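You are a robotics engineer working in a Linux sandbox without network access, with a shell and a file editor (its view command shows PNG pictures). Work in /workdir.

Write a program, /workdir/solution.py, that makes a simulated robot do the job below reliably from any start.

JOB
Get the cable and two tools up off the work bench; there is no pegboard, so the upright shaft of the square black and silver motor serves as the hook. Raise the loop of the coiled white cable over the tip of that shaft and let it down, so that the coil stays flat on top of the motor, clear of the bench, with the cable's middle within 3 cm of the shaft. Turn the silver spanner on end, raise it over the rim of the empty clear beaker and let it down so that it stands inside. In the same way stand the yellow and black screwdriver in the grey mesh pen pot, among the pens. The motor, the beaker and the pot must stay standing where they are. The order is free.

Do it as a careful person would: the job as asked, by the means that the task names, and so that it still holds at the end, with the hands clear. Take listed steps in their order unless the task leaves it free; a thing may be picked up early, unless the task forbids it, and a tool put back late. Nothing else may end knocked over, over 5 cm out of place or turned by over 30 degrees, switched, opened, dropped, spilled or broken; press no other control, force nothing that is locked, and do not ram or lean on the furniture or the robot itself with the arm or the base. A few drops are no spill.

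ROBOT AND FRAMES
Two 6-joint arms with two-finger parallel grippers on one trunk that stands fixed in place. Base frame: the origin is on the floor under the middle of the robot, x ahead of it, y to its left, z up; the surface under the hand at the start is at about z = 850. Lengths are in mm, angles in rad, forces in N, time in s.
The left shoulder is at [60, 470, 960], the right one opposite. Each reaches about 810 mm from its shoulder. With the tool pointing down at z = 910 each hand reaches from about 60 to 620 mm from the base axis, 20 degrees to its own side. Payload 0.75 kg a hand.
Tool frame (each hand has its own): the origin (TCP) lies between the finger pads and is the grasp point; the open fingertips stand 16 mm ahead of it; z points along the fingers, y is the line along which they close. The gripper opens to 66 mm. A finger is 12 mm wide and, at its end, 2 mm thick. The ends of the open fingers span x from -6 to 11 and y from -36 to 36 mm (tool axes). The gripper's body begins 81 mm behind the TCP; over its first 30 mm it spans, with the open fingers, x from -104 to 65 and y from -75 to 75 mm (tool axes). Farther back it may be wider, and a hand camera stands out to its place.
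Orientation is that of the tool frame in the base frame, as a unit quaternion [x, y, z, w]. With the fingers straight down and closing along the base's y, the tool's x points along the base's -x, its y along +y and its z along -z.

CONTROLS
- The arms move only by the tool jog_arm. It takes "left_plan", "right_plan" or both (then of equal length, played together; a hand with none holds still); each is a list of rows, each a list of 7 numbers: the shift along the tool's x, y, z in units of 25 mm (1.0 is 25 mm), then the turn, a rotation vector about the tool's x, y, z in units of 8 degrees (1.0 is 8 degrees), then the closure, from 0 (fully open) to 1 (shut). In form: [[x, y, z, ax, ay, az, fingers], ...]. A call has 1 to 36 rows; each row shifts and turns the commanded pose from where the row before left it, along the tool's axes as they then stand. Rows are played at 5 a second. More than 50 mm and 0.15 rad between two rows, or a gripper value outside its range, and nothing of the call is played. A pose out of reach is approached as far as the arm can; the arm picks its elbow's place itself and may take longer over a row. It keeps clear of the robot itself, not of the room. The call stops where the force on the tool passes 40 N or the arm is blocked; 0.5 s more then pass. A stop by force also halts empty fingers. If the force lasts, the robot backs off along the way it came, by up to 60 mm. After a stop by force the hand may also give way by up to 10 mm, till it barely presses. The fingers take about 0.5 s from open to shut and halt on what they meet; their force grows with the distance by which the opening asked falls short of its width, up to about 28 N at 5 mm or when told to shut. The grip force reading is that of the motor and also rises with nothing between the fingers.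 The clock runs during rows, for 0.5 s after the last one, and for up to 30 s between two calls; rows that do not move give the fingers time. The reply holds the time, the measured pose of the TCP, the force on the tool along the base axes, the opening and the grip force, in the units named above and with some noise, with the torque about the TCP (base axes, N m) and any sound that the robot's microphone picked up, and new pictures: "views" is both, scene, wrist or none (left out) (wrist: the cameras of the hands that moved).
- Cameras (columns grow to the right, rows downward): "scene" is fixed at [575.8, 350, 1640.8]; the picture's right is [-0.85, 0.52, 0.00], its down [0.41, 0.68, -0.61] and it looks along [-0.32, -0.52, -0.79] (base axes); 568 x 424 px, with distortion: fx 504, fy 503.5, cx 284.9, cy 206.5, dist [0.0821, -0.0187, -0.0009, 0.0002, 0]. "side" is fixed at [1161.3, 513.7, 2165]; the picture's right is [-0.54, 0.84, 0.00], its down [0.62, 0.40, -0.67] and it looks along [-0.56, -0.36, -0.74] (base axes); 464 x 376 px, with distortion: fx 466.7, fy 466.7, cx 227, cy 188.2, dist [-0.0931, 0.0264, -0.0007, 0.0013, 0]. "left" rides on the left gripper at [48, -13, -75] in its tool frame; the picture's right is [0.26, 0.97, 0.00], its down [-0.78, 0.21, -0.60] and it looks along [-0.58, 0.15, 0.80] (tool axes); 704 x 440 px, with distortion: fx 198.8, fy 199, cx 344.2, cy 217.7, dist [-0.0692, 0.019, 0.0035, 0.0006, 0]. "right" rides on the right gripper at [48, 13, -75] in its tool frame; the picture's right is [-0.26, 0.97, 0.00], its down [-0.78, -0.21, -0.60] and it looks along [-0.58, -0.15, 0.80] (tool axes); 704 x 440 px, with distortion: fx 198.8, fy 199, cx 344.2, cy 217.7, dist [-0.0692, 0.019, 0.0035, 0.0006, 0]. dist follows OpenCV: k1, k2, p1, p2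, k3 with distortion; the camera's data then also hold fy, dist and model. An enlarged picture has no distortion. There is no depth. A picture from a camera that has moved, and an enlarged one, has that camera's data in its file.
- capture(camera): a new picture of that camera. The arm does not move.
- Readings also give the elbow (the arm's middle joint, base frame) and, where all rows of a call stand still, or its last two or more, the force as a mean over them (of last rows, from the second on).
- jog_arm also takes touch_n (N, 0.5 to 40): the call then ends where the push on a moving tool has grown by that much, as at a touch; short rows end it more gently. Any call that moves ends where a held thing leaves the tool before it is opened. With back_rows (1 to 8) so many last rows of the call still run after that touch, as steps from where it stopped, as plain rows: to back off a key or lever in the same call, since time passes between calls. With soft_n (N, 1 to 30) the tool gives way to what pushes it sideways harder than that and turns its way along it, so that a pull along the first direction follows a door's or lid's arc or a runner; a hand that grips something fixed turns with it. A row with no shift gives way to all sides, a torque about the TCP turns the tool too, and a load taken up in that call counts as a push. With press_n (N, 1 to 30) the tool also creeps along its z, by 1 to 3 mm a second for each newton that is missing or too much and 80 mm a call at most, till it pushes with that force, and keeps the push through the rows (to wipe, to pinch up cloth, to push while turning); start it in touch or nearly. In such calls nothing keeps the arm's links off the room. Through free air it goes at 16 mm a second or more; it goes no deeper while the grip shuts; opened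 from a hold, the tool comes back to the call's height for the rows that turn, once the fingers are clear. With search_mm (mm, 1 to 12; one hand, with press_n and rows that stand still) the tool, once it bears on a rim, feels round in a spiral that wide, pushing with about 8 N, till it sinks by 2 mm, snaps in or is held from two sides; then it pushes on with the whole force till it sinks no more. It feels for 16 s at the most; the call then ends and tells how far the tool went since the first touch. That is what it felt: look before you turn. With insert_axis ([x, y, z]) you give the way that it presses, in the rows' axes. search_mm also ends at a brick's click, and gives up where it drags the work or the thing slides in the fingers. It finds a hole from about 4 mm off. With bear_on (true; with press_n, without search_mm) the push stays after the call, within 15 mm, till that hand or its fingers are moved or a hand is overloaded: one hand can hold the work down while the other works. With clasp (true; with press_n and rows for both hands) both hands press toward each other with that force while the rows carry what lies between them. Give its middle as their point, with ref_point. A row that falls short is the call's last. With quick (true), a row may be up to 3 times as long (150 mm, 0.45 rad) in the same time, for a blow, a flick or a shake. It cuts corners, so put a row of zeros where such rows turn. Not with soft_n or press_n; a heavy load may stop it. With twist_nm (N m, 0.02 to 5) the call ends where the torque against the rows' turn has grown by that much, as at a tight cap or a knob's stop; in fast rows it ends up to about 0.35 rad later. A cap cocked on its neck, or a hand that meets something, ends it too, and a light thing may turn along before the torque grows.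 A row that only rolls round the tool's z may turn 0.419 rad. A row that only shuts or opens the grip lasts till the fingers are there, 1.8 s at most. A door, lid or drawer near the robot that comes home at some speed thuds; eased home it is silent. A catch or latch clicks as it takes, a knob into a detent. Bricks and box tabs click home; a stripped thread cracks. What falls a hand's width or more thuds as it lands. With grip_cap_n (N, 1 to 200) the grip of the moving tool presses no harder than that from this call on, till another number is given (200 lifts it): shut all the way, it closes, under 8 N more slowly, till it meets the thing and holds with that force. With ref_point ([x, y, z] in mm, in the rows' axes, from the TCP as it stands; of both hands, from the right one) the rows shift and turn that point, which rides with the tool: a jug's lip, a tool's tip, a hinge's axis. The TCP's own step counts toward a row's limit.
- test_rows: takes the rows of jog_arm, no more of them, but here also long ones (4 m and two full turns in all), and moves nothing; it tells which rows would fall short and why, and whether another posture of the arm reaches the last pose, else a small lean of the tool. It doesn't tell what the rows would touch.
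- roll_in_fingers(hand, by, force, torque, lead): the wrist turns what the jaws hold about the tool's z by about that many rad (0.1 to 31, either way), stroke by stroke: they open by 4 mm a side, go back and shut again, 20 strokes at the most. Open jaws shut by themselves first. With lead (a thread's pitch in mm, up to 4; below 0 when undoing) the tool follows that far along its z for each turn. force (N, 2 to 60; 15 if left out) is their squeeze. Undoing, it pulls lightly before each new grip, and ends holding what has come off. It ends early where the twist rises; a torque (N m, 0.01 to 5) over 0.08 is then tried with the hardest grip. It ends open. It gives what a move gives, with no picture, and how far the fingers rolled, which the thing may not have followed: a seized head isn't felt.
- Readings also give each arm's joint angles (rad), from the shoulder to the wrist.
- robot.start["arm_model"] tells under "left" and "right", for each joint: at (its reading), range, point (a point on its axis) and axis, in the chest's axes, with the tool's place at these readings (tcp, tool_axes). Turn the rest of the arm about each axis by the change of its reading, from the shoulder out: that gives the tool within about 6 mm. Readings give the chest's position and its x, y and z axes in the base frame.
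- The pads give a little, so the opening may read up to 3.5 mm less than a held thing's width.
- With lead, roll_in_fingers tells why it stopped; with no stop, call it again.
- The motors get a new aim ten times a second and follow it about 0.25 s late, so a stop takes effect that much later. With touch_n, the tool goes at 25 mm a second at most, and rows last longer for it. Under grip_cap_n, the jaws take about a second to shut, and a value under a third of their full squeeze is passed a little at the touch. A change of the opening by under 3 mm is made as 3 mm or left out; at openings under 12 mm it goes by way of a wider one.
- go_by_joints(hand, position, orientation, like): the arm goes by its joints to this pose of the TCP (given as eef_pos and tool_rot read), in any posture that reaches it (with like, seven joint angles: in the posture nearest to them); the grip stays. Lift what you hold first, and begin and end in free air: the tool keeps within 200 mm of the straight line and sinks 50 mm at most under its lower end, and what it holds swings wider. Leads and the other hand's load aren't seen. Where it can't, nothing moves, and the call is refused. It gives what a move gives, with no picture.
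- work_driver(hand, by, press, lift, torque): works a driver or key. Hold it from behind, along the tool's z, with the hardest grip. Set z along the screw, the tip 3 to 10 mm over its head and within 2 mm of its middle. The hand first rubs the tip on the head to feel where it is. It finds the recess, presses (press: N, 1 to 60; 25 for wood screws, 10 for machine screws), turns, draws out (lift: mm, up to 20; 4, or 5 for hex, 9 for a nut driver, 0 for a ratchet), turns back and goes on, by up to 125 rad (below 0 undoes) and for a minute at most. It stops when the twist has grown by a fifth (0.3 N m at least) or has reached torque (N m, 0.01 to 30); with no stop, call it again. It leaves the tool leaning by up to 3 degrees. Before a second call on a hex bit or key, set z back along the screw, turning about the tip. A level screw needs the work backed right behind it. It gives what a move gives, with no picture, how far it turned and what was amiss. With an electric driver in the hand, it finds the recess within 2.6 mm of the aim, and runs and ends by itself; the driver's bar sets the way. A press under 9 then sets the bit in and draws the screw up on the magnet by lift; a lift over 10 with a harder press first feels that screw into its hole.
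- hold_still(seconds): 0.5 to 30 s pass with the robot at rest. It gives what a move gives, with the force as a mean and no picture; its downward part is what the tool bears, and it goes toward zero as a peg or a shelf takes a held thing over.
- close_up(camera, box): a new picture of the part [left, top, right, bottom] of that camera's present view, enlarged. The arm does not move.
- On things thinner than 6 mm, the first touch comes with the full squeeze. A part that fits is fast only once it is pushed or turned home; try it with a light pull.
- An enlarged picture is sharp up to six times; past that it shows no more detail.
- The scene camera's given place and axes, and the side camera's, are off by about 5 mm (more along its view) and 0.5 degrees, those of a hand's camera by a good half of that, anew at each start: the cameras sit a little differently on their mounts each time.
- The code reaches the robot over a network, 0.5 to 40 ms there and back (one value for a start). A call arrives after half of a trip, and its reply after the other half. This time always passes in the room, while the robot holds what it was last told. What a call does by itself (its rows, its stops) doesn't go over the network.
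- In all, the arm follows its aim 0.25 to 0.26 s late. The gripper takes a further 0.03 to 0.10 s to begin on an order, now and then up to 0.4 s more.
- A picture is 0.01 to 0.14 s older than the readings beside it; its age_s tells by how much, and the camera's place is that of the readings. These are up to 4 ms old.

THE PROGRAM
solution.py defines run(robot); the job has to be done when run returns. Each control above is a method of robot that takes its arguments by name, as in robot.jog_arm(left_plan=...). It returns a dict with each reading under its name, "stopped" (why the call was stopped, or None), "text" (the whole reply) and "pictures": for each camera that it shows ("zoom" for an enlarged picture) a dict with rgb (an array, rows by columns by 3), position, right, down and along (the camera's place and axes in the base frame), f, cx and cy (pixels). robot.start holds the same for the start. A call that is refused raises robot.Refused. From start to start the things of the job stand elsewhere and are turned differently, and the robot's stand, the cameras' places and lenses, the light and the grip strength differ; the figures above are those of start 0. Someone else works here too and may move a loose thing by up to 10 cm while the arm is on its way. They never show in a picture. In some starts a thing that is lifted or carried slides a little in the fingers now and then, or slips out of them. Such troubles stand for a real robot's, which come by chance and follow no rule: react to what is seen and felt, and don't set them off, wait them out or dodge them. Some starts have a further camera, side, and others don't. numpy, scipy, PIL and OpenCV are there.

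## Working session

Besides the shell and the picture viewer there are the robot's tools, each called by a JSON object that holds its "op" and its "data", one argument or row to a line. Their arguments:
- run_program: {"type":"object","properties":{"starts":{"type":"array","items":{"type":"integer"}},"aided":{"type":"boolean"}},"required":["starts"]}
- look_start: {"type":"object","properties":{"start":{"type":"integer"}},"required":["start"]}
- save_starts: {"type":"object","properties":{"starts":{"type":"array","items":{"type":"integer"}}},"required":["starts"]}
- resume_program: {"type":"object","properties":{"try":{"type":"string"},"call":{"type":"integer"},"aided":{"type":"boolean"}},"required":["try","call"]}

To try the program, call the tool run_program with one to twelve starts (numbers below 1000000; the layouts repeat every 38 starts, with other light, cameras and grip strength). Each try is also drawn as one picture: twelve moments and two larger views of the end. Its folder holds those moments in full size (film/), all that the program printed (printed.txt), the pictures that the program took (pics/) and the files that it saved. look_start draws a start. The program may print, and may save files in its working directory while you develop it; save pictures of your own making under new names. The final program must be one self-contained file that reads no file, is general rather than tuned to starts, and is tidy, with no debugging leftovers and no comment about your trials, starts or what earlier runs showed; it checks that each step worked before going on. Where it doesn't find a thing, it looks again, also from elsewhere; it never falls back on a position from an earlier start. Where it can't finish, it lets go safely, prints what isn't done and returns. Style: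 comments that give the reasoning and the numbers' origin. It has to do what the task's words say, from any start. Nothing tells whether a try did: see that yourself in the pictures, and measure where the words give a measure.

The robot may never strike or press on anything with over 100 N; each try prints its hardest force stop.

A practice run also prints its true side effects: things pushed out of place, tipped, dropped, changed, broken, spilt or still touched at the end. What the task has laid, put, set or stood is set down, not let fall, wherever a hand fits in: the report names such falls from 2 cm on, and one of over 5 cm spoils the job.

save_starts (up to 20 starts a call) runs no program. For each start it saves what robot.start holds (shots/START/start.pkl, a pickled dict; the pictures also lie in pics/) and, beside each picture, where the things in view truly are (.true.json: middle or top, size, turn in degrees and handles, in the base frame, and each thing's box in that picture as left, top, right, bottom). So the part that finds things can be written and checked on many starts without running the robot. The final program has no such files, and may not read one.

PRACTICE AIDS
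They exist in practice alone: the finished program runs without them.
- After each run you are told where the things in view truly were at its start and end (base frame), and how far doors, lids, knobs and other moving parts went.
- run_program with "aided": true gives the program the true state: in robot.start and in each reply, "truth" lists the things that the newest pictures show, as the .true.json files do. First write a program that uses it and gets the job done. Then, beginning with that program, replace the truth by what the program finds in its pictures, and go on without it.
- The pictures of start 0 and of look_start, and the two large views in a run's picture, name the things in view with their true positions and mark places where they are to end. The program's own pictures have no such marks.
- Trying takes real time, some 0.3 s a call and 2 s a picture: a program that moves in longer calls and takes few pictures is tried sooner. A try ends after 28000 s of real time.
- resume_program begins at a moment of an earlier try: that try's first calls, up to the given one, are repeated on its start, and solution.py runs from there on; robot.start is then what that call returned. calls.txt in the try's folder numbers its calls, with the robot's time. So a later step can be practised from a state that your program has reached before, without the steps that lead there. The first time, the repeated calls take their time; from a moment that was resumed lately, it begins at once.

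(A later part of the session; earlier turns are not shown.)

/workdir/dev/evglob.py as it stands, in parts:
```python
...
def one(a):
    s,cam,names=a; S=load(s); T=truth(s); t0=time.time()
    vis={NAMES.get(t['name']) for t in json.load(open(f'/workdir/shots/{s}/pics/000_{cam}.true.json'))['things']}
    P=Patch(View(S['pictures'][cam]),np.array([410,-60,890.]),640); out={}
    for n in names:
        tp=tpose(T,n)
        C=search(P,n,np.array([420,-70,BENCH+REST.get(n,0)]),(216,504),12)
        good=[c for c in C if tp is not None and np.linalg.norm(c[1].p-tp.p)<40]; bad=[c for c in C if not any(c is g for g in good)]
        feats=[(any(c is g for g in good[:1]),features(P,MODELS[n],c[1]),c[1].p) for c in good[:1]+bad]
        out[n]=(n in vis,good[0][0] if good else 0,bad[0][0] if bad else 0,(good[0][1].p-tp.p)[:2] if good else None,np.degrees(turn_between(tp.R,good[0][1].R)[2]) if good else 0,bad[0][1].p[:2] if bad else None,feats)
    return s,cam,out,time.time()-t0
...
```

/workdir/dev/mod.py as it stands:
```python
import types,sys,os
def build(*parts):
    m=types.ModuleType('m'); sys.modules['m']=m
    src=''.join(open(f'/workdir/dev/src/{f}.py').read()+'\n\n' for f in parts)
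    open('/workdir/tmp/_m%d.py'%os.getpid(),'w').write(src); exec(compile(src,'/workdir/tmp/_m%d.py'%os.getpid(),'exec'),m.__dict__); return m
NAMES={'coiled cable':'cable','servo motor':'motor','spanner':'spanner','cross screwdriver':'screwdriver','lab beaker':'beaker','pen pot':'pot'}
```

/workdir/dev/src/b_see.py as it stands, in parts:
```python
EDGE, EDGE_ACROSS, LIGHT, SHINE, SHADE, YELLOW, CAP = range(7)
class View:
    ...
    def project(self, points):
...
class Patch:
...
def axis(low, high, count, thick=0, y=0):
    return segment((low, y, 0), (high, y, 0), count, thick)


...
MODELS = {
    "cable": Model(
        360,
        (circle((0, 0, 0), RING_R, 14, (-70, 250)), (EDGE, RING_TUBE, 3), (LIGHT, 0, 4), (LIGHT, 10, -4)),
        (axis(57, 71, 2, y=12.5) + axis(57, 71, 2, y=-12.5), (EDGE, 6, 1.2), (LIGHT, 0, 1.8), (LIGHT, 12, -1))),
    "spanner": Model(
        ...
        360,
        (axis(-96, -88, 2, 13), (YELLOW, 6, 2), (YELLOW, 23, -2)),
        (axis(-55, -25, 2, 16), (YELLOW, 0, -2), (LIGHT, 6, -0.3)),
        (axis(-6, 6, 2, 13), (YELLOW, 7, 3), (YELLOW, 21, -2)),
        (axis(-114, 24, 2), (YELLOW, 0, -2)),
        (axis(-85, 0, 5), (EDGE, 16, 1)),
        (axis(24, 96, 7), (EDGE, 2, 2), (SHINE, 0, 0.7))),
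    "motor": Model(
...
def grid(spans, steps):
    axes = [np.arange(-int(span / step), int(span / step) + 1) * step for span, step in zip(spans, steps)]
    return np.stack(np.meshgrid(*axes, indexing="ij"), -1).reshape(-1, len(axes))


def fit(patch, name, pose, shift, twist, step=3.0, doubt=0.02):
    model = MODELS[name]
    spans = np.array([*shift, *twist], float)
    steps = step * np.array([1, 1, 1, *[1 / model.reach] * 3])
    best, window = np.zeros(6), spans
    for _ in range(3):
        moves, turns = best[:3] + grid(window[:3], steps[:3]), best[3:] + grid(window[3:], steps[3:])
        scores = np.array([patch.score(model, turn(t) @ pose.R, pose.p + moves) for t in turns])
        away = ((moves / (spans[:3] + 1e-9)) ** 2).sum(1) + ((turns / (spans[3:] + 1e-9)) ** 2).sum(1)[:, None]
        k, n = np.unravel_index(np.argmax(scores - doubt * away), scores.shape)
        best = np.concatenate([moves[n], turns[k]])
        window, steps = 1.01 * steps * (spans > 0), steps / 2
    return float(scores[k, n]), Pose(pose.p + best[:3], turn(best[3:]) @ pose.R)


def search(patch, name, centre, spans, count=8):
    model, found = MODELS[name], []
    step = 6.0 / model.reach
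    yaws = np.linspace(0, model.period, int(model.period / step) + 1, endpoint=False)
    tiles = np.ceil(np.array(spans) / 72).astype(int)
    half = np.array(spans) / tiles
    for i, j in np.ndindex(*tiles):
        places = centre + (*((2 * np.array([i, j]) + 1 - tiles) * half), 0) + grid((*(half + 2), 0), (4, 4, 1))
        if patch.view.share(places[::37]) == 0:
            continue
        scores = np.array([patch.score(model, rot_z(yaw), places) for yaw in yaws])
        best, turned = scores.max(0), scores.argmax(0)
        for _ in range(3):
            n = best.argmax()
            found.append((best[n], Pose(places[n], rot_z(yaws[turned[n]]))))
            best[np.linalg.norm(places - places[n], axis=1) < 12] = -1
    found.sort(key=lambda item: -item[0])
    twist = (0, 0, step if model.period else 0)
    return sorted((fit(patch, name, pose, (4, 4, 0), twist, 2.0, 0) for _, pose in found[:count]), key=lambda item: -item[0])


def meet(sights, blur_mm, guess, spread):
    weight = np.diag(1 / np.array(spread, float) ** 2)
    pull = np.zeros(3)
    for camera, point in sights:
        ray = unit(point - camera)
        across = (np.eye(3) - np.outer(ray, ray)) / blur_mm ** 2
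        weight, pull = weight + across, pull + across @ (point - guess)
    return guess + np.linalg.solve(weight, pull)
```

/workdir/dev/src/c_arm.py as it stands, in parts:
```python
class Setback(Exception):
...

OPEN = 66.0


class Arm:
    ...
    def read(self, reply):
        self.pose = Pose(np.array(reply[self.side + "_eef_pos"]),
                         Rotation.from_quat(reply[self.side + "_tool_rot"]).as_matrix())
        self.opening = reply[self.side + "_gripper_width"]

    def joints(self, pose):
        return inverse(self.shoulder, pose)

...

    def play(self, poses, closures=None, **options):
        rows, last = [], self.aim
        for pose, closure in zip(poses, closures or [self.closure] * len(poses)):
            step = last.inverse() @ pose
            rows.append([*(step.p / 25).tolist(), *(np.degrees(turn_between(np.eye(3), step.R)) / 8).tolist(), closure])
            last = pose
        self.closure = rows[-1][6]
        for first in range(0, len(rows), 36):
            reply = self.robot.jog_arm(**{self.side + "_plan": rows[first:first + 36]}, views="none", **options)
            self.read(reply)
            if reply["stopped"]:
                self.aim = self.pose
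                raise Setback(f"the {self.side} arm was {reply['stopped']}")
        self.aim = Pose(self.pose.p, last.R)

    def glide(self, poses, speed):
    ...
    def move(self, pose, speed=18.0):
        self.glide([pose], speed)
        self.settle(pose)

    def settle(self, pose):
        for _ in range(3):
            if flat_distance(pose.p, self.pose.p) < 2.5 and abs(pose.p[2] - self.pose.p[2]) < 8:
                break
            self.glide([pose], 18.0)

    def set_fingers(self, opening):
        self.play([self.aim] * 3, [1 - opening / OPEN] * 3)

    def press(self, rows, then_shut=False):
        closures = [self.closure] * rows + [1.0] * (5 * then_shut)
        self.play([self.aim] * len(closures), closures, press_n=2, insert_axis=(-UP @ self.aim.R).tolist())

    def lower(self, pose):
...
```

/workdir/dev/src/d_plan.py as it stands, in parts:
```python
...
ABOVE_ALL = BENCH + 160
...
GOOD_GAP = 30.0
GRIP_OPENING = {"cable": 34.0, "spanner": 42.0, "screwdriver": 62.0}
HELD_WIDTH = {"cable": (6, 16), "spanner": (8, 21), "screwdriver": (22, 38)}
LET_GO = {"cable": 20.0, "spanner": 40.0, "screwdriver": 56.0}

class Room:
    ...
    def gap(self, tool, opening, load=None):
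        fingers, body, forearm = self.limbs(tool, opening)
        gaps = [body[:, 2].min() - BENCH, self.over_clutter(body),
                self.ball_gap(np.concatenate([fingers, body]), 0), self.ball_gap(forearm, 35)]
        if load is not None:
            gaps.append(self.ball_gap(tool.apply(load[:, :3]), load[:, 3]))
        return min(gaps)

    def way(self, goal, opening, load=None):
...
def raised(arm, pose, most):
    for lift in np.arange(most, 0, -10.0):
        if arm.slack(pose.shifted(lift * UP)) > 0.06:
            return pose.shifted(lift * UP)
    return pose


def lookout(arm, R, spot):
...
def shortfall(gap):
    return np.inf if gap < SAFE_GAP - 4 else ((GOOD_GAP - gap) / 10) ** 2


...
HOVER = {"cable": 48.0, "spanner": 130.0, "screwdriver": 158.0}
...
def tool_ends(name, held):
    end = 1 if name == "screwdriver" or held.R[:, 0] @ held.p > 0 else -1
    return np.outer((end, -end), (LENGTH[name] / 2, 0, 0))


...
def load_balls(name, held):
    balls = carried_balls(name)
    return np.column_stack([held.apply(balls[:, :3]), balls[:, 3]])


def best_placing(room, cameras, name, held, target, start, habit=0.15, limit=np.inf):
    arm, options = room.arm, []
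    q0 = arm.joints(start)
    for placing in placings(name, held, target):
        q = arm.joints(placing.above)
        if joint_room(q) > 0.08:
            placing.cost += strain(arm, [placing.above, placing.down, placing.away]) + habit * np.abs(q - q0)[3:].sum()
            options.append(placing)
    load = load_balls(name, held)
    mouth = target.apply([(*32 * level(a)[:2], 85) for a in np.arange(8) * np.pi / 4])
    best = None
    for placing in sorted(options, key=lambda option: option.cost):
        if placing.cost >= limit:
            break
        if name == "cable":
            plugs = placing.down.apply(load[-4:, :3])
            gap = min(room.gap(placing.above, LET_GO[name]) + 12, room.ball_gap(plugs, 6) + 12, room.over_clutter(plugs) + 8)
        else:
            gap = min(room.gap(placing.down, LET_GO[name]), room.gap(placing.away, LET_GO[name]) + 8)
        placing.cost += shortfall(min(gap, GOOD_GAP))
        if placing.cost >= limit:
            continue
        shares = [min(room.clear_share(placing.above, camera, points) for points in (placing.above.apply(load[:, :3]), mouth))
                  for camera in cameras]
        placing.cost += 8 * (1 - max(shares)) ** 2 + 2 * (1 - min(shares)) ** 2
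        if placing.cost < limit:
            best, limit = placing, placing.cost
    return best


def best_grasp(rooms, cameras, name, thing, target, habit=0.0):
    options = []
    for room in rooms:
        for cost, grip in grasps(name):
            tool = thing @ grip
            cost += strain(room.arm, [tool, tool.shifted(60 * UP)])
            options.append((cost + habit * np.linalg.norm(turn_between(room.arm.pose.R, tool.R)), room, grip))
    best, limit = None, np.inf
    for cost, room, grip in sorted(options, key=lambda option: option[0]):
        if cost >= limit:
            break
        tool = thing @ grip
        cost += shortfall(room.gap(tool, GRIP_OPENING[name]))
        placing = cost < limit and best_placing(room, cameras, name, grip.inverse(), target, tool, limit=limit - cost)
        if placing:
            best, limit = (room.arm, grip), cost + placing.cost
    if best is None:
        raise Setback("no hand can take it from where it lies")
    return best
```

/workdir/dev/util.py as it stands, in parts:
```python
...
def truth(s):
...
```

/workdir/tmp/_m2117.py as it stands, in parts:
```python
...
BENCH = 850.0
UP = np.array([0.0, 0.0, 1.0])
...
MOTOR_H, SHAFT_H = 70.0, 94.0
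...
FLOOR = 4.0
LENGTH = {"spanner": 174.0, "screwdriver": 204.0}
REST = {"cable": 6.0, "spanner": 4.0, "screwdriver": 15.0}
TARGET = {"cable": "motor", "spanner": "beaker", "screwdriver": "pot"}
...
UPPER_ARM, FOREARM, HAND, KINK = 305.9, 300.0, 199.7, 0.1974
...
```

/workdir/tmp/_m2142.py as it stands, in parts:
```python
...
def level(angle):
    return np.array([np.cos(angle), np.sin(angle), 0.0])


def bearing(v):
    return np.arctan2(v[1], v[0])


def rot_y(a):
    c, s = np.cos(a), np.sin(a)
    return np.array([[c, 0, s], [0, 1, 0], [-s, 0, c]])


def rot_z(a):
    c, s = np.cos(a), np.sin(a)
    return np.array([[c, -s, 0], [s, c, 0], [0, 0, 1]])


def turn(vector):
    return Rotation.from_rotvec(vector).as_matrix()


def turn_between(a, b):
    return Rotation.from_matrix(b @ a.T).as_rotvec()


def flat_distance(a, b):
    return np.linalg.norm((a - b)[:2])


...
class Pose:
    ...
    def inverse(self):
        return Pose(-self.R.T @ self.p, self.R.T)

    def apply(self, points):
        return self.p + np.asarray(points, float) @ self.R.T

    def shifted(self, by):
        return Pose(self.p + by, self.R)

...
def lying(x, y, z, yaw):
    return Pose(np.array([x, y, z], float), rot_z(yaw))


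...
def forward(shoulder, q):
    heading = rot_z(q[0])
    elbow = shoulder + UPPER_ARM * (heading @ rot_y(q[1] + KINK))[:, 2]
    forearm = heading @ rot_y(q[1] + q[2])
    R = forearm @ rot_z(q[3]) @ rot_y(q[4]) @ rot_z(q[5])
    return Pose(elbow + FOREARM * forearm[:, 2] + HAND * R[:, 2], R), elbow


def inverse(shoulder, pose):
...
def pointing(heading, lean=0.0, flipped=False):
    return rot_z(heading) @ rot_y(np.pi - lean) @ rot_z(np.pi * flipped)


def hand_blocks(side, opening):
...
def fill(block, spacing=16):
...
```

View /workdir/tmp/a.png

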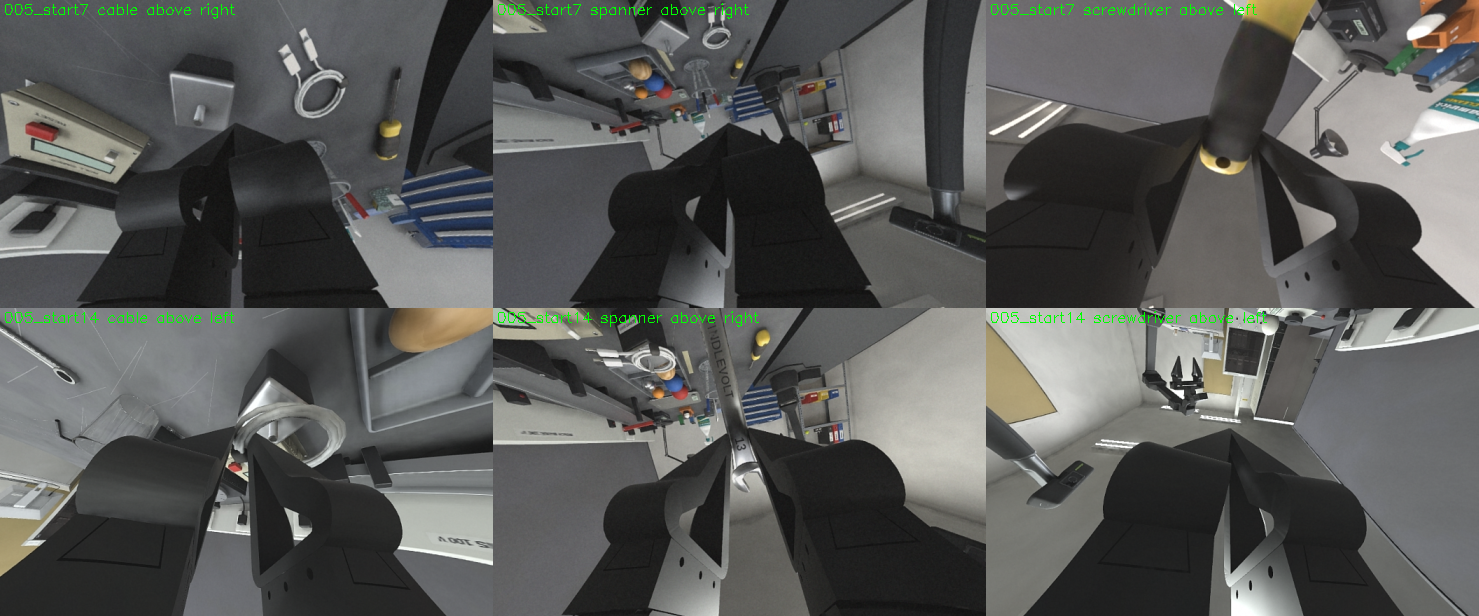

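```bash
cd /workdir/dev; python - <<'E'
import re
s=open('src/b_see.py').read()
s=s.replace('''        (axis(-96, -88, 2, 13), (YELLOW, 6, 2), (YELLOW, 23, -2)),
        (axis(-55, -25, 2, 16), (YELLOW, 0, -2), (LIGHT, 6, -0.3)),
        (axis(-6, 6, 2, 13), (YELLOW, 7, 3), (YELLOW, 21, -2)),
        (axis(-114, 24, 2), (YELLOW, 0, -2)),
        (axis(-85, 0, 5), (EDGE, 16, 1)),
        (axis(24, 96, 7), (EDGE, 2, 2), (SHINE, 0, 0.7))),''','''        (axis(-96, -88, 2, 13), (YELLOW, 6, 2), (YELLOW, 23, -2)),
        (axis(-55, -25, 2, 16), (YELLOW, 0, -2), (LIGHT, 6, -0.5)),
        (axis(-6, 6, 2, 13), (YELLOW, 7, 3), (YELLOW, 21, -2)),
        (axis(-114, 24, 2), (YELLOW, 0, -1.5)),
        (axis(-85, 0, 5), (EDGE, 16, 0.8)),
        (axis(24, 96, 7), (EDGE, 2, 2.4), (SHINE, 0, 1.8))),''')
s=s.replace('def fit(patch, name,','def fit(patches, name,')
s=s.replace('scores = np.array([patch.score(model, turn(t) @ pose.R, pose.p + moves) for t in turns])','scores = np.array([sum(patch.score(model, R, pose.p + moves) for patch in patches) for R in turn(turns) @ pose.R])')
s=s.replace('sorted((fit(patch, name,','sorted((fit([patch], name,')
s=s[:s.index('\n\ndef meet')]
s+='''

def share(patch, name, pose):
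    return patch.view.share(pose.apply(MODELS[name].outline))


def leaning(patch, name, end, foot):
    found = []
    feet = grid((28, 28, 0), (4, 4, 1))
    rolls = (0, 45, 90, 135) if name == "spanner" else (0,)
    for angles in itertools.product(range(0, 360, 10), (10, 18, 25, 32), rolls):
        heading, lean, roll = np.radians(angles)
        frame = rot_z(heading) @ rot_y(lean) @ rot_z(roll)
        inside = np.maximum(np.linalg.norm(feet, axis=1), np.linalg.norm(feet + 92 * np.tan(lean) * level(heading), axis=1)) < 34
        places = foot + feet[inside] + LENGTH[name] / 2 * frame[:, 2]
        R = frame @ rot_y(end * np.pi / 2)
        scores = patch.score(MODELS[name], R, places)
        found.append((scores.max(), Pose(places[scores.argmax()], R)))
    return fit([patch], name, max(found, key=lambda item: item[0])[1], (4, 4, 4), (0.06, 0.06, 0))
'''
open('src/b_see.py','w').write(s)

s=open('src/c_arm.py').read()
s=s.replace('''    def play(self''','''    def solids(self):
        elbow = forward(self.shoulder, self.joints(self.pose))[1]
        cube = 35 * np.array(list(itertools.product((-1, 1), repeat=3)))
        links = [np.concatenate([elbow + cube, end + cube]) for end in (self.shoulder, self.pose.apply((0, 0, -HAND)))]
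        return [self.pose.apply(fill(block)) for block in hand_blocks(self.side, self.opening)] + links

    def holds(self, name):
        return self.closure == 1 and HELD_WIDTH[name][0] < self.opening < HELD_WIDTH[name][1]

    def play(self''')
s=s.replace('OPEN = 66.0\n','OPEN = 66.0\nHELD_WIDTH = {"cable": (6, 16), "spanner": (8, 21), "screwdriver": (22, 38)}\n')
open('src/c_arm.py','w').write(s)
s=open('src/d_plan.py').read()
s=s.replace('HELD_WIDTH = {"cable": (6, 16), "spanner": (8, 21), "screwdriver": (22, 38)}\n','')
s=s.replace('def best_placing(room, cameras, name, held, target, start, habit=0.15, limit=np.inf):','def best_placing(room, cameras, name, held, target, start, habit=0.15, limit=np.inf, shun=()):')
s=s.replace('''            options.append(placing)
''','''            placing.cost += 20 * sum(np.linalg.norm(turn_between(R, placing.above.R)) < 0.45 for R in shun)
            options.append(placing)
''')
s=s.replace("cost += shortfall(room.gap(tool, GRIP_OPENING[name]))","cost += shortfall(min(room.gap(tool.shifted(lift * UP), GRIP_OPENING[name]) for lift in (0, 70)))")
open('src/d_plan.py','w').write(s)
E
cat > src/e_job.py <<'E'
SURE = {"motor": 0.6, "cable": 0.62, "pot": 0.42, "screwdriver": 0.72, "spanner": 0.6, "beaker": 0.47}
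EXPECTED = 0.12
SURE_HELD = {"cable": 0.45, "spanner": 0.3, "screwdriver": 0.4}
SURE_PLACED = {"cable": 0.45, "spanner": 0.35, "screwdriver": 0.45}
AREA_MIDDLE, AREA_SPANS = np.array([420.0, 0.0, BENCH]), (216, 576)
ATTEMPTS = 4


def note(*words):
    pass


def box(centre, half, height):
    return centre + np.array(list(itertools.product((-half, half), (-half, half), (0, height))))


class Camera:
    def __init__(self, robot, name):
        self.robot, self.name = robot, name
        self.whole = View(robot.start["pictures"][name])
        self.skews = {}

    def skew(self, name=None):
        return self.skews.get(name, np.median(list(self.skews.values()) or [np.zeros(3)], 0))

    def picture(self):
        return self.robot.capture(camera=self.name)["pictures"][self.name]

    def zoom(self, points):
        pixels = self.whole.project(points + self.skew())
        pixels = np.clip(pixels[pixels[:, 0] > -1e4], 0, self.whole.size).astype(int)
        if len(pixels) < 2 or np.ptp(pixels, axis=0).min() < 20:
            return self.picture()
        return self.robot.close_up(camera=self.name, box=[*pixels.min(0).tolist(), *pixels.max(0).tolist()])["pictures"]["zoom"]


class Job:
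    def __init__(self, robot):
        self.robot = robot
        self.arms = [Arm(robot, side) for side in ("left", "right")]
        self.cameras = [Camera(robot, name) for name in ("scene", "side") if name in robot.start["pictures"]]
        self.things = {}
        self.placed = {}

    def patch(self, camera, picture, centre, radius):
        hidden = [solid + camera.skew() for arm in self.arms for solid in arm.solids()]
        return Patch(View(picture, hidden), centre + camera.skew(), radius)

    def zoom(self, camera, points):
        centre = (points.min(0) + points.max(0)) / 2
        return self.patch(camera, camera.zoom(points), centre, np.linalg.norm(points - centre, axis=1).max())

    def wrist_patch(self, arm, centre, radius):
        picture = self.robot.capture(camera=arm.side)["pictures"][arm.side]
        return Patch(View(picture, arm.solids()[:4]), centre, radius)

    def locate(self, name, patches, centre, spans):
        known = self.things.get(name)
        guesses = [known] if known else []
        centre = np.array([*centre[:2], BENCH + REST.get(name, 0)])
        for camera, patch in patches.items():
            found = search(patch, name, centre + camera.skew(name), spans)[:2]
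            guesses += [pose.shifted(-camera.skew(name)) for score, pose in found if score > SURE[name] - 0.05]
        best, sightings = -np.inf, {}
        for guess in guesses:
            support, seen = EXPECTED * (guess is known), {}
            for camera, patch in patches.items():
                window = 8 if guess is known and name in camera.skews else 25 if camera.skews else 45
                twist = (0, 0, 0.1 if MODELS[name].period else 0)
                score, pose = fit([patch], name, guess.shifted(camera.skew(name)), (window, window, 0), twist)
                visible = share(patch, name, pose)
                note("locate", name, camera.name, guess is known, score, visible, pose)
                support += score - SURE[name] * visible
                if score > (max(visible, 0.4) * (SURE[name] - EXPECTED) if guess is known else SURE[name]):
                    seen[camera] = pose
            if seen and support > best:
                best, sightings = support, seen
        if sightings:
            place = np.mean([pose.p - camera.skew(name) for camera, pose in sightings.items()], 0)
            self.things[name] = Pose(place, next(iter(sightings.values())).R)
            for camera, pose in sightings.items():
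                camera.skews[name] = pose.p - place
        return bool(sightings)

    def survey(self, pictures=None):
        patches = {camera: self.patch(camera, pictures[camera.name] if pictures else camera.picture(), AREA_MIDDLE + 40 * UP, 700)
                   for camera in self.cameras}
        finished = [*self.placed, *(TARGET[name] for name in self.placed)]
        return [name for name in SURE if name not in finished and self.locate(name, patches, AREA_MIDDLE, AREA_SPANS)]

    def hunt(self, name):
        for y in (0, -350, 350):
            spot = AREA_MIDDLE + (0, y, 0)
            patches = {camera: self.zoom(camera, box(spot, 250, 100)) for camera in self.cameras}
            if self.locate(name, patches, spot, (216, 216)):
                return
        for arm, y in itertools.product(self.arms, (60, 330)):
            spot = np.array([400, np.sign(arm.shoulder[1]) * y, BENCH + REST.get(name, 0)])
            self.travel(arm, lookout(arm, pointing(bearing(spot - arm.shoulder), 0.5), spot))
            if name in self.survey():
                return self.park()
            found = search(self.wrist_patch(arm, spot, 400), name, spot, (216, 216))
            self.park()
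            if found and found[0][0] > SURE[name]:
                self.things[name] = found[0][1]
                return
        raise Setback(f"the {name} is nowhere to be seen")

    def shift(self, by):
        by = by * (1, 1, 0)
        self.things = {name: pose.shifted(by) for name, pose in self.things.items()}
        for camera in self.cameras:
            camera.skews = {name: skew - by for name, skew in camera.skews.items()}

    def room(self, arm, *without):
        stood = [TARGET[name] for name in self.placed if name in LENGTH]
        return Room(self.things, stood, self.arms, arm, without)

    def travel(self, arm, goal, name=None, held=None):
        opening = max(arm.opening, OPEN * (1 - arm.closure))
        if held:
            arm.glide(self.room(arm, name).way(goal, opening, load_balls(name, held)), 22)
        else:
            arm.glide(self.room(arm).way(goal, opening), 35)
        arm.settle(goal)

    def rise(self, arm, height):
        if height - arm.pose.p[2] > 15:
            arm.glide([raised(arm, arm.pose, height - arm.pose.p[2])], 18)

    def park(self):
        for arm in self.arms:
            if np.linalg.norm(arm.pose.p - arm.parked.p) > 40:
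                self.rise(arm, ABOVE_ALL)
                self.travel(arm, arm.parked)

    def pick(self, name):
        eyes = [camera.whole.place for camera in self.cameras]
        rooms = [self.room(arm, name) for arm in self.arms]
        arm, grip = best_grasp(rooms, eyes, name, self.things[name], self.things[TARGET[name]])
        arm.closure = 1 - GRIP_OPENING[name] / OPEN
        self.travel(arm, lookout(arm, (self.things[name] @ grip).R, self.things[name].p))

        confirmed = name in self.survey()
        guess = self.things[name]
        found = search(self.wrist_patch(arm, guess.p, 280), name, guess.p, (50, 50) if confirmed else (130, 130))
        note("lookout", name, confirmed, guess, found[:3])
        if not found or found[0][0] < SURE[name] - EXPECTED:
            raise Setback("the hand's camera does not find it")
        if confirmed:
            self.shift(found[0][1].p - guess.p)
        self.things[name] = found[0][1]
        arm, grip = best_grasp([self.room(arm, name)], eyes, name, self.things[name], self.things[TARGET[name]], habit=1.0)
        hover = (self.things[name] @ grip).shifted(50 * UP)
        self.travel(arm, raised(arm, hover, 70))
        arm.move(hover)

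        guess = self.things[name]
        patch = self.wrist_patch(arm, guess.p, 200)
        score, thing = fit([patch], name, guess, (21, 21, 12), (0, 0, 0.12))
        note("hover", name, score, share(patch, name, thing), guess, thing)
        if score < max(share(patch, name, thing), 0.4) * (SURE[name] - 2 * EXPECTED):
            raise Setback("it is no longer under the hand")
        self.shift(thing.p - guess.p)
        tool = thing @ grip
        arm.move(tool.shifted(25 * UP))
        short = arm.lower(tool)
        note("down", name, short, tool, arm.pose)
        if short > 9:
            raise Setback("the fingers met something before the bench")
        arm.press(1, then_shut=True)
        note("shut", name, arm.opening, arm.pose)
        if not arm.holds(name):
            arm.set_fingers(GRIP_OPENING[name])
            raise Setback("the fingers did not close on it")
        return arm, grip.inverse()

    def sight(self, arm, name, held, resting):
        target, load = TARGET[name], arm.pose @ held
        points = np.concatenate([box(self.things[target].p, 130, 100)]
                                + [box(ball[:3] - 30 * UP, 45, 60) for ball in load_balls(name, load)])
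        patches = {camera: self.zoom(camera, points) for camera in self.cameras}
        if not self.locate(target, patches, self.things[target].p, (110, 110)):
            return None
        for camera, patch in patches.items():
            patch.view.place = patch.view.place - camera.skew(target)
        views = [patch for camera, patch in patches.items() if target in camera.skews and share(patch, name, load) > 0.4]
        if not views:
            return None
        height = 16 if len(views) > 1 and not resting else 0
        score, seen = fit(views, name, load, (32, 32, height), (0.18, 0.18, 0.2 * (name == "cable")), 4.0)
        visible = sum(share(patch, name, seen) for patch in views)
        note("sight", name, score, visible, len(views), load, seen, self.things[target])
        if score < SURE_HELD[name] * visible:
            return None
        astray = ((seen @ held.inverse()).p - arm.pose.p) * (1, 1, 0)
        self.shift(-astray)
        return arm.pose.inverse() @ seen.shifted(-astray)

    def well_placed(self, name, pose, held):
        target = self.things[TARGET[name]].p
        if name == "cable":
            return flat_distance(pose.p, target) < 18 and flat_distance(pose.apply((RING_TO_MIDDLE, 0, 0)), target) < 22
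        return flat_distance(pose.apply(tool_ends(name, held)[0]), target) < 30

    def place(self, arm, name, held):
        eyes = [camera.whole.place for camera in self.cameras]
        shun, aimed = [], False
        self.rise(arm, arm.pose.p[2] + 130)
        for _ in range(8):
            if not arm.holds(name):
                raise Setback("it slipped out of the fingers")
            placing = best_placing(self.room(arm, name), eyes, name, held, self.things[TARGET[name]], arm.pose,
                                   habit=3.0 if aimed else 0.15, shun=shun)
            if placing is None:
                raise Setback("the hand cannot bring it there")
            near = (flat_distance(arm.pose.p, placing.above.p) < 15
                    and np.linalg.norm(turn_between(arm.pose.R, placing.above.R)) < 0.14)
            self.travel(arm, placing.above, name, held)
            if not (aimed and near):
                sighted = self.sight(arm, name, held, False)
                aimed, held = bool(sighted), sighted or held
                if not aimed:
                    shun.append(placing.above.R)
                continue
            short = arm.lower(placing.down)
            note("lowered", name, short, placing.down, arm.pose)
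            if abs(short) < 15:
                held = arm.pose.inverse() @ (arm.pose @ held).shifted(-short * UP)
                held = self.sight(arm, name, held, True) or held
                if arm.holds(name) and self.well_placed(name, arm.pose @ held, held):
                    return self.let_go(arm, name, held, placing)
            self.rise(arm, placing.above.p[2])
            aimed = False
        raise Setback("it could not be brought into place")

    def let_go(self, arm, name, held, placing):
        self.things[name] = arm.pose @ held
        self.placed[name] = held
        arm.set_fingers(LET_GO[name])
        arm.glide([arm.pose.shifted(placing.away.p - placing.down.p)], 10)
        self.rise(arm, arm.pose.p[2] + 90)

    def put_back(self, arm, name, held, origin):
        self.rise(arm, BENCH + 80 + HOVER[name] * (1 + (name != "cable")))
        self.travel(arm, raised(arm, origin, 130), name, held)
        arm.move(origin.shifted(40 * UP))
        arm.lower(origin)
        arm.set_fingers(GRIP_OPENING[name])

    def in_place(self, name):
        target = TARGET[name]
        for camera in self.cameras:
            foot = self.things[target].p + camera.skew(target)
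            if name == "cable":
                patch = self.zoom(camera, box(self.things[target].p + 50 * UP, 110, 50))
                score, pose = search(patch, name, foot + (MOTOR_H + REST[name]) * UP, (24, 24))[0]
                good = flat_distance(pose.apply((RING_TO_MIDDLE, 0, 0)), foot) < 30
            else:
                patch = self.zoom(camera, box(self.things[target].p, 100, 200))
                score, pose = leaning(patch, name, np.sign(tool_ends(name, self.placed[name])[0, 0]), foot + FLOOR * UP)
                good = True
            note("in place", name, camera.name, score, good, pose, foot)
            if good and score > SURE_PLACED[name]:
                return True
        return False

    def attempt(self, name):
        seen = self.survey()
        for wanted in (name, TARGET[name]):
            if wanted not in seen:
                self.hunt(wanted)
        arm, held = self.pick(name)
        origin = arm.pose
        try:
            self.place(arm, name, held)
        finally:
            if arm.holds(name):
                self.put_back(arm, name, held, origin)

    def do(self):
        self.survey(self.robot.start["pictures"])
        attempts = dict.fromkeys(TARGET, 0)
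        for _ in range(len(TARGET) * ATTEMPTS + 3):
            try:
                self.park()
                self.placed = {name: held for name, held in self.placed.items() if self.in_place(name)}
                left = [name for name in TARGET if name not in self.placed and attempts[name] < ATTEMPTS]
                if not left:
                    break
                name = min(left, key=attempts.get)
                attempts[name] += 1
                self.attempt(name)
            except (Setback, self.robot.Refused) as trouble:
                print(f"Setback: {trouble}.")
        for name, target in TARGET.items():
            print(f"The {name} is in its place at the {target}." if name in self.placed else f"Not done: the {name} is not at the {target}.")


def run(robot):
    Job(robot).do()
E
cat > plantest.py <<'E'
import os; os.environ['OPENBLAS_NUM_THREADS']='1'
import time,sys,types,multiprocessing as mp
from util import *
from mod import *
build('a_geom','b_see','c_arm','d_plan','e_job'); from m import *
def things_of(T):
    th={}
    def P(n,z,off=0,dy=0):
        t=T[n]; y=np.radians(t['yaw']); return lying(t['centre'][0]+off*np.cos(y),t['centre'][1]+off*np.sin(y),z,y+dy)
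    th['cable']=P('coiled cable',856,-21.5); th['motor']=P('servo motor',850); th['spanner']=P('spanner',854,0,np.pi); th['screwdriver']=P('cross screwdriver',865)
    if 'lab beaker' in T: th['beaker']=P('lab beaker',850,2)
    th['pot']=P('pen pot',850); pen=np.array(list(T['pens'])[0]); th['pot'].R=rot_z(bearing(pen-th['pot'].p))
    return th
def one(a):
    s,ncam=a
    S=load(s); J=Job(types.SimpleNamespace(start=S)); J.things=th=things_of(truth(s)); J.cameras=J.cameras[:ncam]
    eyes=[c.whole.place for c in J.cameras]; out=[]
    for a in J.arms:
        try: J.room(a).way(a.parked,OPEN)
        except Setback as e: out.append('PARK '+a.side)
        a.pose=a.aim=a.parked
    vis=[]
    for c in J.cameras:
        V=View(S['pictures'][c.name],[x for a in J.arms for x in a.solids()])
        vis+=['%s/%s %.1f'%(n,c.name,V.share(p.apply(MODELS[n].outline))) for n,p in th.items() if V.share(p.apply(MODELS[n].outline))<.9]
    for n in TARGET:
        if TARGET[n] not in th: continue
        t0=time.time(); st='grasp'
        try:
            arm,grip=best_grasp([J.room(a,n) for a in J.arms],eyes,n,th[n],th[TARGET[n]]); t1=time.time()-t0
            tool=th[n]@grip; held=grip.inverse(); room=J.room(arm,n); st='lookout'
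            lk=lookout(arm,tool.R,th[n].p); st='way0'; J.room(arm).way(lk,GRIP_OPENING[n]); arm.pose=lk
            st='way1'; J.room(arm).way(raised(arm,tool.shifted(50*UP),70),GRIP_OPENING[n])
            arm.pose=top=raised(arm,tool,130); st='placing'
            pl=best_placing(room,eyes,n,held,th[TARGET[n]],arm.pose); st='way2'
            load_=load_balls(n,held); w=room.way(pl.above,20,load_); g=min(room.gap(p,20,load_) for p in w)
            tg=th[TARGET[n]]; sh=[]
            for pose in (pl.above,pl.down):
                arm.pose=pose; q=[]
                for c in J.cameras:
                    V=View(S['pictures'][c.name],[x for a in J.arms for x in a.solids()])
                    q.append((V.share((pose@held).apply(MODELS[n].outline)),V.share(tg.apply(MODELS[TARGET[n]].outline))))
                sh.append('%d,%d'%tuple(9.9*np.array(max(q,key=min))))
            out.append('%s %s c%4.1f ln%3d/%3d gap%2d/%2d/%2d lk%3d up%3d v%s %.0fs'%(n[:2],arm.side[0],pl.cost,np.degrees(np.arcsin(tool.R[2,0])),np.degrees(np.arcsin(tool.R[2,1])),room.gap(tool,GRIP_OPENING[n]),g,room.gap(pl.down,LET_GO[n]),lk.p[2]-850,top.p[2]-tool.p[2],'/'.join(sh),t1))
            th[n]=pl.down@held; J.placed[n]=held; arm.pose=raised(arm,pl.away,90); st='park'; J.room(arm).way(arm.parked,LET_GO[n])
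        except Setback as e: out.append('%s FAIL %s %s'%(n,st,e))
        for a in J.arms: a.pose=a.parked
    return '%2d '%s+' | '.join(out)+' '+' '.join(vis)
if __name__=='__main__':
    with mp.Pool(2) as p:
        for r in p.imap(one,[(s,int(sys.argv[1])) for s in eval(sys.argv[2])]): print(r,flush=True)
E
time python plantest.py 1 'range(38)'
```

```text
 0 ca r c 2.7 ln-24/  0 gap30/28/ 0 lk174 up130 v8,9/8,6 1s | sp r c 2.0 ln  0/  0 gap17/30/17 lk176 up130 v7,9/8,7 0s | sc l c 1.8 ln -9/ 18 gap17/17/18 lk174 up130 v9,9/9,9 1s 
 1 ca r c 1.7 ln  0/  0 gap30/29/ 0 lk176 up130 v8,9/8,6 1s | sp r c 1.2 ln  9/  0 gap30/28/25 lk175 up130 v8,9/8,6 0s | sc l c 1.9 ln  0/ 10 gap30/30/19 lk175 up130 v8,9/8,7 1s 
 2 ca l c 1.4 ln-24/  0 gap26/26/ 0 lk174 up130 v8,9/8,7 0s | sp r c 2.5 ln  0/  0 gap21/30/17 lk176 up130 v9,9/9,9 0s | sc l c 3.0 ln  0/  0 gap17/30/15 lk176 up130 v7,9/8,7 0s 
 3 ca r c 1.4 ln-24/  0 gap30/18/ 0 lk174 up130 v7,9/7,5 0s | sp r c 0.5 ln 29/  0 gap28/30/27 lk173 up130 v9,9/9,9 0s | sc l c 3.1 ln -9/-10 gap20/30/14 lk175 up130 v9,9/9,9 1s 
 4 ca r c 1.2 ln  0/  0 gap29/28/ 0 lk176 up130 v8,9/8,6 0s | sp r c 0.6 ln  9/  0 gap21/30/25 lk175 up130 v8,9/8,7 0s | sc l c 5.4 ln  0/  0 gap16/30/12 lk176 up130 v7,9/7,7 1s 
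 5 ca r c 1.3 ln-12/  0 gap30/27/ 0 lk175 up130 v8,9/8,6 0s | sp r c 0.5 ln 20/  0 gap25/30/26 lk175 up130 v9,9/9,9 0s | sc l c 1.9 ln  0/-10 gap21/30/17 lk175 up130 v8,9/9,8 1s 
 6 ca r c 1.4 ln  0/  0 gap26/29/ 0 lk176 up130 v8,9/8,6 1s | sp r c 0.7 ln  9/  0 gap30/30/25 lk175 up130 v9,9/9,9 0s | sc l c 5.5 ln  0/  0 gap16/30/ 8 lk176 up130 v7,9/7,9 1s 
 7 ca r c 1.7 ln-32/  0 gap30/29/ 0 lk173 up130 v8,9/7,7 1s | sp r c 0.5 ln 20/  0 gap30/30/26 lk175 up130 v9,9/9,9 0s | sc l c 1.8 ln  0/-10 gap24/29/18 lk175 up130 v9,9/9,9 1s 
 8 ca l c 1.3 ln  0/  0 gap30/29/ 0 lk176 up130 v8,9/8,6 1s | sp r c 1.0 ln  9/  0 gap25/30/25 lk175 up130 v9,9/9,9 0s | sc l c 2.4 ln  0/-10 gap21/30/18 lk175 up130 v9,9/9,9 0s 
 9 ca r c 1.4 ln-24/  0 gap24/29/ 0 lk174 up130 v8,9/8,7 1s | sp r c 2.0 ln  0/  0 gap17/30/17 lk176 up130 v7,9/6,7 0s | sc l c 2.4 ln -9/ 10 gap24/30/17 lk175 up130 v9,9/8,8 1s 
10 ca r c 1.6 ln-24/  0 gap30/29/ 0 lk174 up130 v8,9/8,6 1s | sp r c 1.7 ln  0/  0 gap17/30/17 lk176 up130 v7,9/8,7 0s | sc l c 2.8 ln  0/  0 gap12/30/14 lk176 up130 v9,9/9,9 1s 
11 ca r c 1.1 ln-24/  0 gap30/26/ 0 lk174 up130 v8,9/8,7 1s | sp r c 1.0 ln  9/  0 gap30/30/25 lk175 up130 v7,9/8,7 0s | sc l c 3.1 ln  0/  0 gap12/30/13 lk176 up130 v7,9/8,9 1s 
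12 ca r c 1.3 ln  0/  0 gap30/27/ 0 lk176 up130 v8,9/8,6 1s | sp r c 1.7 ln  0/  0 gap17/30/17 lk176 up130 v9,9/9,9 0s | sc l c 1.5 ln  9/ -9 gap29/30/20 lk175 up130 v7,9/8,8 1s 
13 ca l c 1.4 ln-32/  0 gap30/26/ 0 lk173 up130 v9,9/9,8 0s | sp r c 0.7 ln  9/  0 gap30/30/25 lk175 up130 v9,9/9,9 0s | sc l c 1.3 ln  9/ -9 gap30/30/20 lk175 up130 v9,9/9,9 1s 
14 ca l c 1.7 ln-32/  0 gap30/28/ 0 lk173 up130 v9,9/9,6 1s | sp r c 0.9 ln  9/  0 gap30/28/25 lk175 up130 v9,9/9,9 0s | sc l c 1.7 ln  9/  0 gap30/30/18 lk175 up130 v9,9/9,9 1s 
15 ca r c 1.4 ln-24/  0 gap30/28/ 0 lk174 up130 v9,9/9,7 1s | sp r c 0.8 ln  9/  0 gap30/30/25 lk175 up130 v9,9/9,9 0s | sc l c 4.0 ln  0/  0 gap17/29/12 lk176 up130 v9,9/9,8 0s 
16 ca r c 1.1 ln-32/  0 gap30/29/ 0 lk173 up130 v8,9/8,7 0s | sp r c 0.8 ln  9/  0 gap30/30/25 lk175 up130 v8,9/8,7 0s | sc l c 1.4 ln  9/ 10 gap30/30/20 lk175 up130 v9,9/9,9 1s 
17 ca r c 1.3 ln-24/  0 gap30/29/ 0 lk174 up130 v8,9/8,6 1s | sp r c 0.9 ln  9/  0 gap30/30/25 lk175 up130 v8,9/8,7 0s | sc l c 3.1 ln  0/  0 gap11/30/15 lk176 up130 v8,9/8,7 1s 
18 ca r c 1.5 ln-24/  0 gap30/15/ 0 lk174 up130 v8,9/8,7 0s | sp r c 1.7 ln  0/  0 gap30/30/17 lk176 up130 v8,9/7,6 0s | sc l c 2.3 ln  0/-10 gap 8/30/17 lk175 up130 v8,9/6,7 1s 
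19 ca r c 1.4 ln-24/  0 gap30/29/ 0 lk174 up130 v8,9/8,7 0s | sp r c 0.5 ln  9/  0 gap25/30/25 lk175 up130 v8,9/8,7 0s | sc l c 2.6 ln  0/-10 gap30/27/17 lk175 up130 v7,9/6,6 1s 
20 ca r c 1.4 ln-12/  0 gap30/29/ 0 lk175 up130 v8,9/8,6 1s | sp r c 0.8 ln  9/  0 gap30/30/25 lk175 up130 v9,9/9,9 0s | sc l c 1.9 ln  9/  0 gap30/30/18 lk175 up130 v9,9/9,8 1s 
21 ca r c 1.8 ln  0/  0 gap30/27/ 0 lk176 up130 v7,9/7,6 1s | sp r c 0.4 ln 29/  0 gap12/28/27 lk173 up130 v9,9/9,9 0s | sc l c 4.2 ln  0/ 18 gap14/30/12 lk175 up130 v8,9/7,7 1s 
22 ca l c 1.6 ln-32/  0 gap13/25/ 0 lk173 up130 v9,9/9,7 0s | sp r c 1.9 ln  0/  0 gap17/30/17 lk176 up130 v9,9/9,8 0s | sc l c 2.5 ln  0/  0 gap12/30/15 lk176 up130 v9,9/9,9 0s 
23 ca r c 1.2 ln  0/  0 gap30/26/ 0 lk176 up130 v8,9/8,6 0s | sp r c 0.9 ln  9/  0 gap30/30/25 lk175 up130 v7,9/8,7 0s | sc l c 2.4 ln  0/  0 gap12/30/15 lk176 up130 v9,9/9,9 0s 
24 ca r c 1.5 ln  0/  0 gap30/29/ 0 lk176 up120 v8,9/8,6 1s | sp r c 2.1 ln  0/  0 gap18/30/17 lk176 up130 v8,9/8,7 0s | sc l c 6.4 ln  0/  0 gap17/30/ 8 lk176 up130 v6,9/5,5 2s 
25 ca r c 1.4 ln  0/  0 gap29/28/ 0 lk176 up130 v8,9/7,6 0s | sp r c 2.0 ln  0/  0 gap15/30/17 lk176 up130 v9,9/9,9 0s | sc l c 4.9 ln  0/-10 gap18/30/13 lk175 up130 v9,9/9,8 1s 
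26 ca r c 1.4 ln-32/  0 gap30/29/ 0 lk173 up130 v9,9/9,6 1s | sp r c 1.7 ln  0/  0 gap17/30/17 lk176 up130 v8,9/8,6 0s | sc l c 1.7 ln  0/-10 gap24/30/18 lk175 up130 v9,9/9,9 1s 
27 ca r c 1.4 ln-38/  0 gap30/28/ 0 lk172 up130 v8,9/8,7 0s | sp r c 0.9 ln  9/  0 gap30/30/25 lk175 up130 v8,9/8,8 0s | sc l c 4.1 ln  0/-18 gap22/27/12 lk175 up130 v9,9/9,9 1s 
28 ca r c 1.4 ln  0/  0 gap28/29/ 0 lk176 up130 v7,9/7,6 1s | sp r c 0.8 ln  9/  0 gap30/30/25 lk175 up130 v7,9/8,8 0s | sc l c 1.6 ln  9/ -9 gap30/30/20 lk175 up130 v8,9/7,6 1s 
29 ca r c 1.2 ln-32/  0 gap30/29/ 0 lk173 up120 v7,9/7,7 0s | sp r c 0.9 ln  9/  0 gap30/30/25 lk175 up130 v8,9/8,7 0s | sc l c 2.2 ln  0/-10 gap30/30/18 lk175 up130 v9,9/9,9 1s 
30 ca r c 2.0 ln-24/  0 gap30/27/ 0 lk174 up130 v6,9/6,6 0s | sp r c 1.3 ln  9/  0 gap30/30/20 lk175 up130 v9,9/9,9 0s | sc l c 2.3 ln 20/  0 gap30/30/20 lk175 up130 v7,9/8,7 1s 
31 ca r c 1.3 ln-38/  0 gap26/29/ 0 lk172 up130 v7,9/8,7 0s | sp r c 0.8 ln  9/  0 gap30/30/25 lk175 up130 v8,9/8,6 0s | sc l c 1.9 ln  9/ -9 gap 8/30/20 lk175 up130 v8,9/9,9 1s 
32 ca r c 1.7 ln  0/  0 gap28/28/ 0 lk176 up130 v8,9/8,5 1s | sp r c 2.1 ln  0/  0 gap14/30/17 lk176 up130 v9,9/9,9 0s | sc l c 3.3 ln  0/  0 gap17/30/15 lk176 up130 v8,9/9,8 1s 
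33 ca r c 1.1 ln-38/  0 gap23/26/ 0 lk172 up130 v7,9/7,7 0s | sp r c 1.7 ln  0/  0 gap17/30/17 lk176 up130 v7,9/8,7 0s | sc l c 2.0 ln 20/  0 gap29/30/20 lk175 up130 v9,9/9,9 1s 
34 ca r c 1.3 ln  0/  0 gap30/26/ 0 lk176 up130 v8,9/8,6 1s | sc l c 3.5 ln  0/  0 gap17/30/13 lk176 up130 v9,9/9,8 0s 
35 ca r c 1.3 ln-32/  0 gap30/26/ 0 lk173 up130 v8,9/8,7 0s | sp r c 1.7 ln  0/  0 gap17/30/17 lk176 up130 v9,9/9,9 0s | sc l c 1.9 ln  9/  0 gap24/30/19 lk175 up130 v9,9/9,9 1s 
36 ca r c 1.4 ln  0/  0 gap30/26/ 0 lk176 up130 v8,9/8,6 1s | sp r c 1.8 ln  0/  0 gap17/30/17 lk176 up130 v7,9/8,7 0s | sc l c 2.4 ln -9/ 18 gap21/30/16 lk174 up130 v8,9/9,9 1s 
37 ca r c 1.4 ln  0/  0 gap30/27/ 0 lk176 up130 v8,9/8,6 1s | sp r c 0.4 ln 20/  0 gap30/30/26 lk175 up130 v9,9/9,9 0s | sc l c 1.9 ln  9/-18 gap25/30/17 lk174 up130 v8,9/9,8 1s 
real	0m34.256s
user	1m3.945s
sys	0m0.317s
```

```bash
cd /workdir/dev; cat > logger.py <<'E'


import pickle as _pickle, time as _time, traceback as _tb
_SCENE_ONLY=False
_LOG=[]
def _plain(w):
    if isinstance(w,Pose): return dict(p=w.p.copy(),R=w.R.copy())
    if isinstance(w,(list,tuple)): return [_plain(x) for x in w]
    return w
def note(*words): _LOG.append(dict(name='note',words=_plain(words)))
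class _Logged:
    def __init__(s,robot):
        s.r=robot; s.n=0; s.start=dict(robot.start); s.Refused=robot.Refused
        s.keep('start',{},robot.start)
        if _SCENE_ONLY: s.start['pictures']={k:v for k,v in s.start['pictures'].items() if k!='side'}
        s.start.pop('truth',None)
    def keep(s,name,kw,R):
        d={k:v for k,v in R.items() if k not in('pictures',)}
        d['pictures']={c:{k:(v if k!='rgb' else cv2.imencode('.png',v)[1]) for k,v in p.items()} for c,p in R['pictures'].items()}
        _LOG.append(dict(n=s.n,name=name,kw=kw,R=d,wall=_time.time()))
    def __getattr__(s,name):
        def f(**kw):
            R=getattr(s.r,name)(**kw); s.n+=1; s.keep(name,kw,R); return R
        return f
_print=print
def print(*a): note('print',*a); _print(*a)
def run(robot):
    try: Job(_Logged(robot)).do()
    except Exception: print(_tb.format_exc())
    finally: _pickle.dump(_LOG,open('log.pkl','wb'))
E
cat > mk.sh <<'E'
#!/bin/bash
# usage: mk.sh [log|scene|final]
cd /workdir/dev
for f in a_geom b_see c_arm d_plan e_job; do cat src/$f.py; echo; echo; done > ../solution.py
[ "$1" != final ] && cat logger.py >> ../solution.py
[ "$1" = scene ] && sed -i 's/^_SCENE_ONLY=False/_SCENE_ONLY=True/' ../solution.py
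python -m py_compile ../solution.py && wc -l ../solution.py
E
chmod +x mk.sh; ./mk.sh log
```

```text
1082 ../solution.py
```

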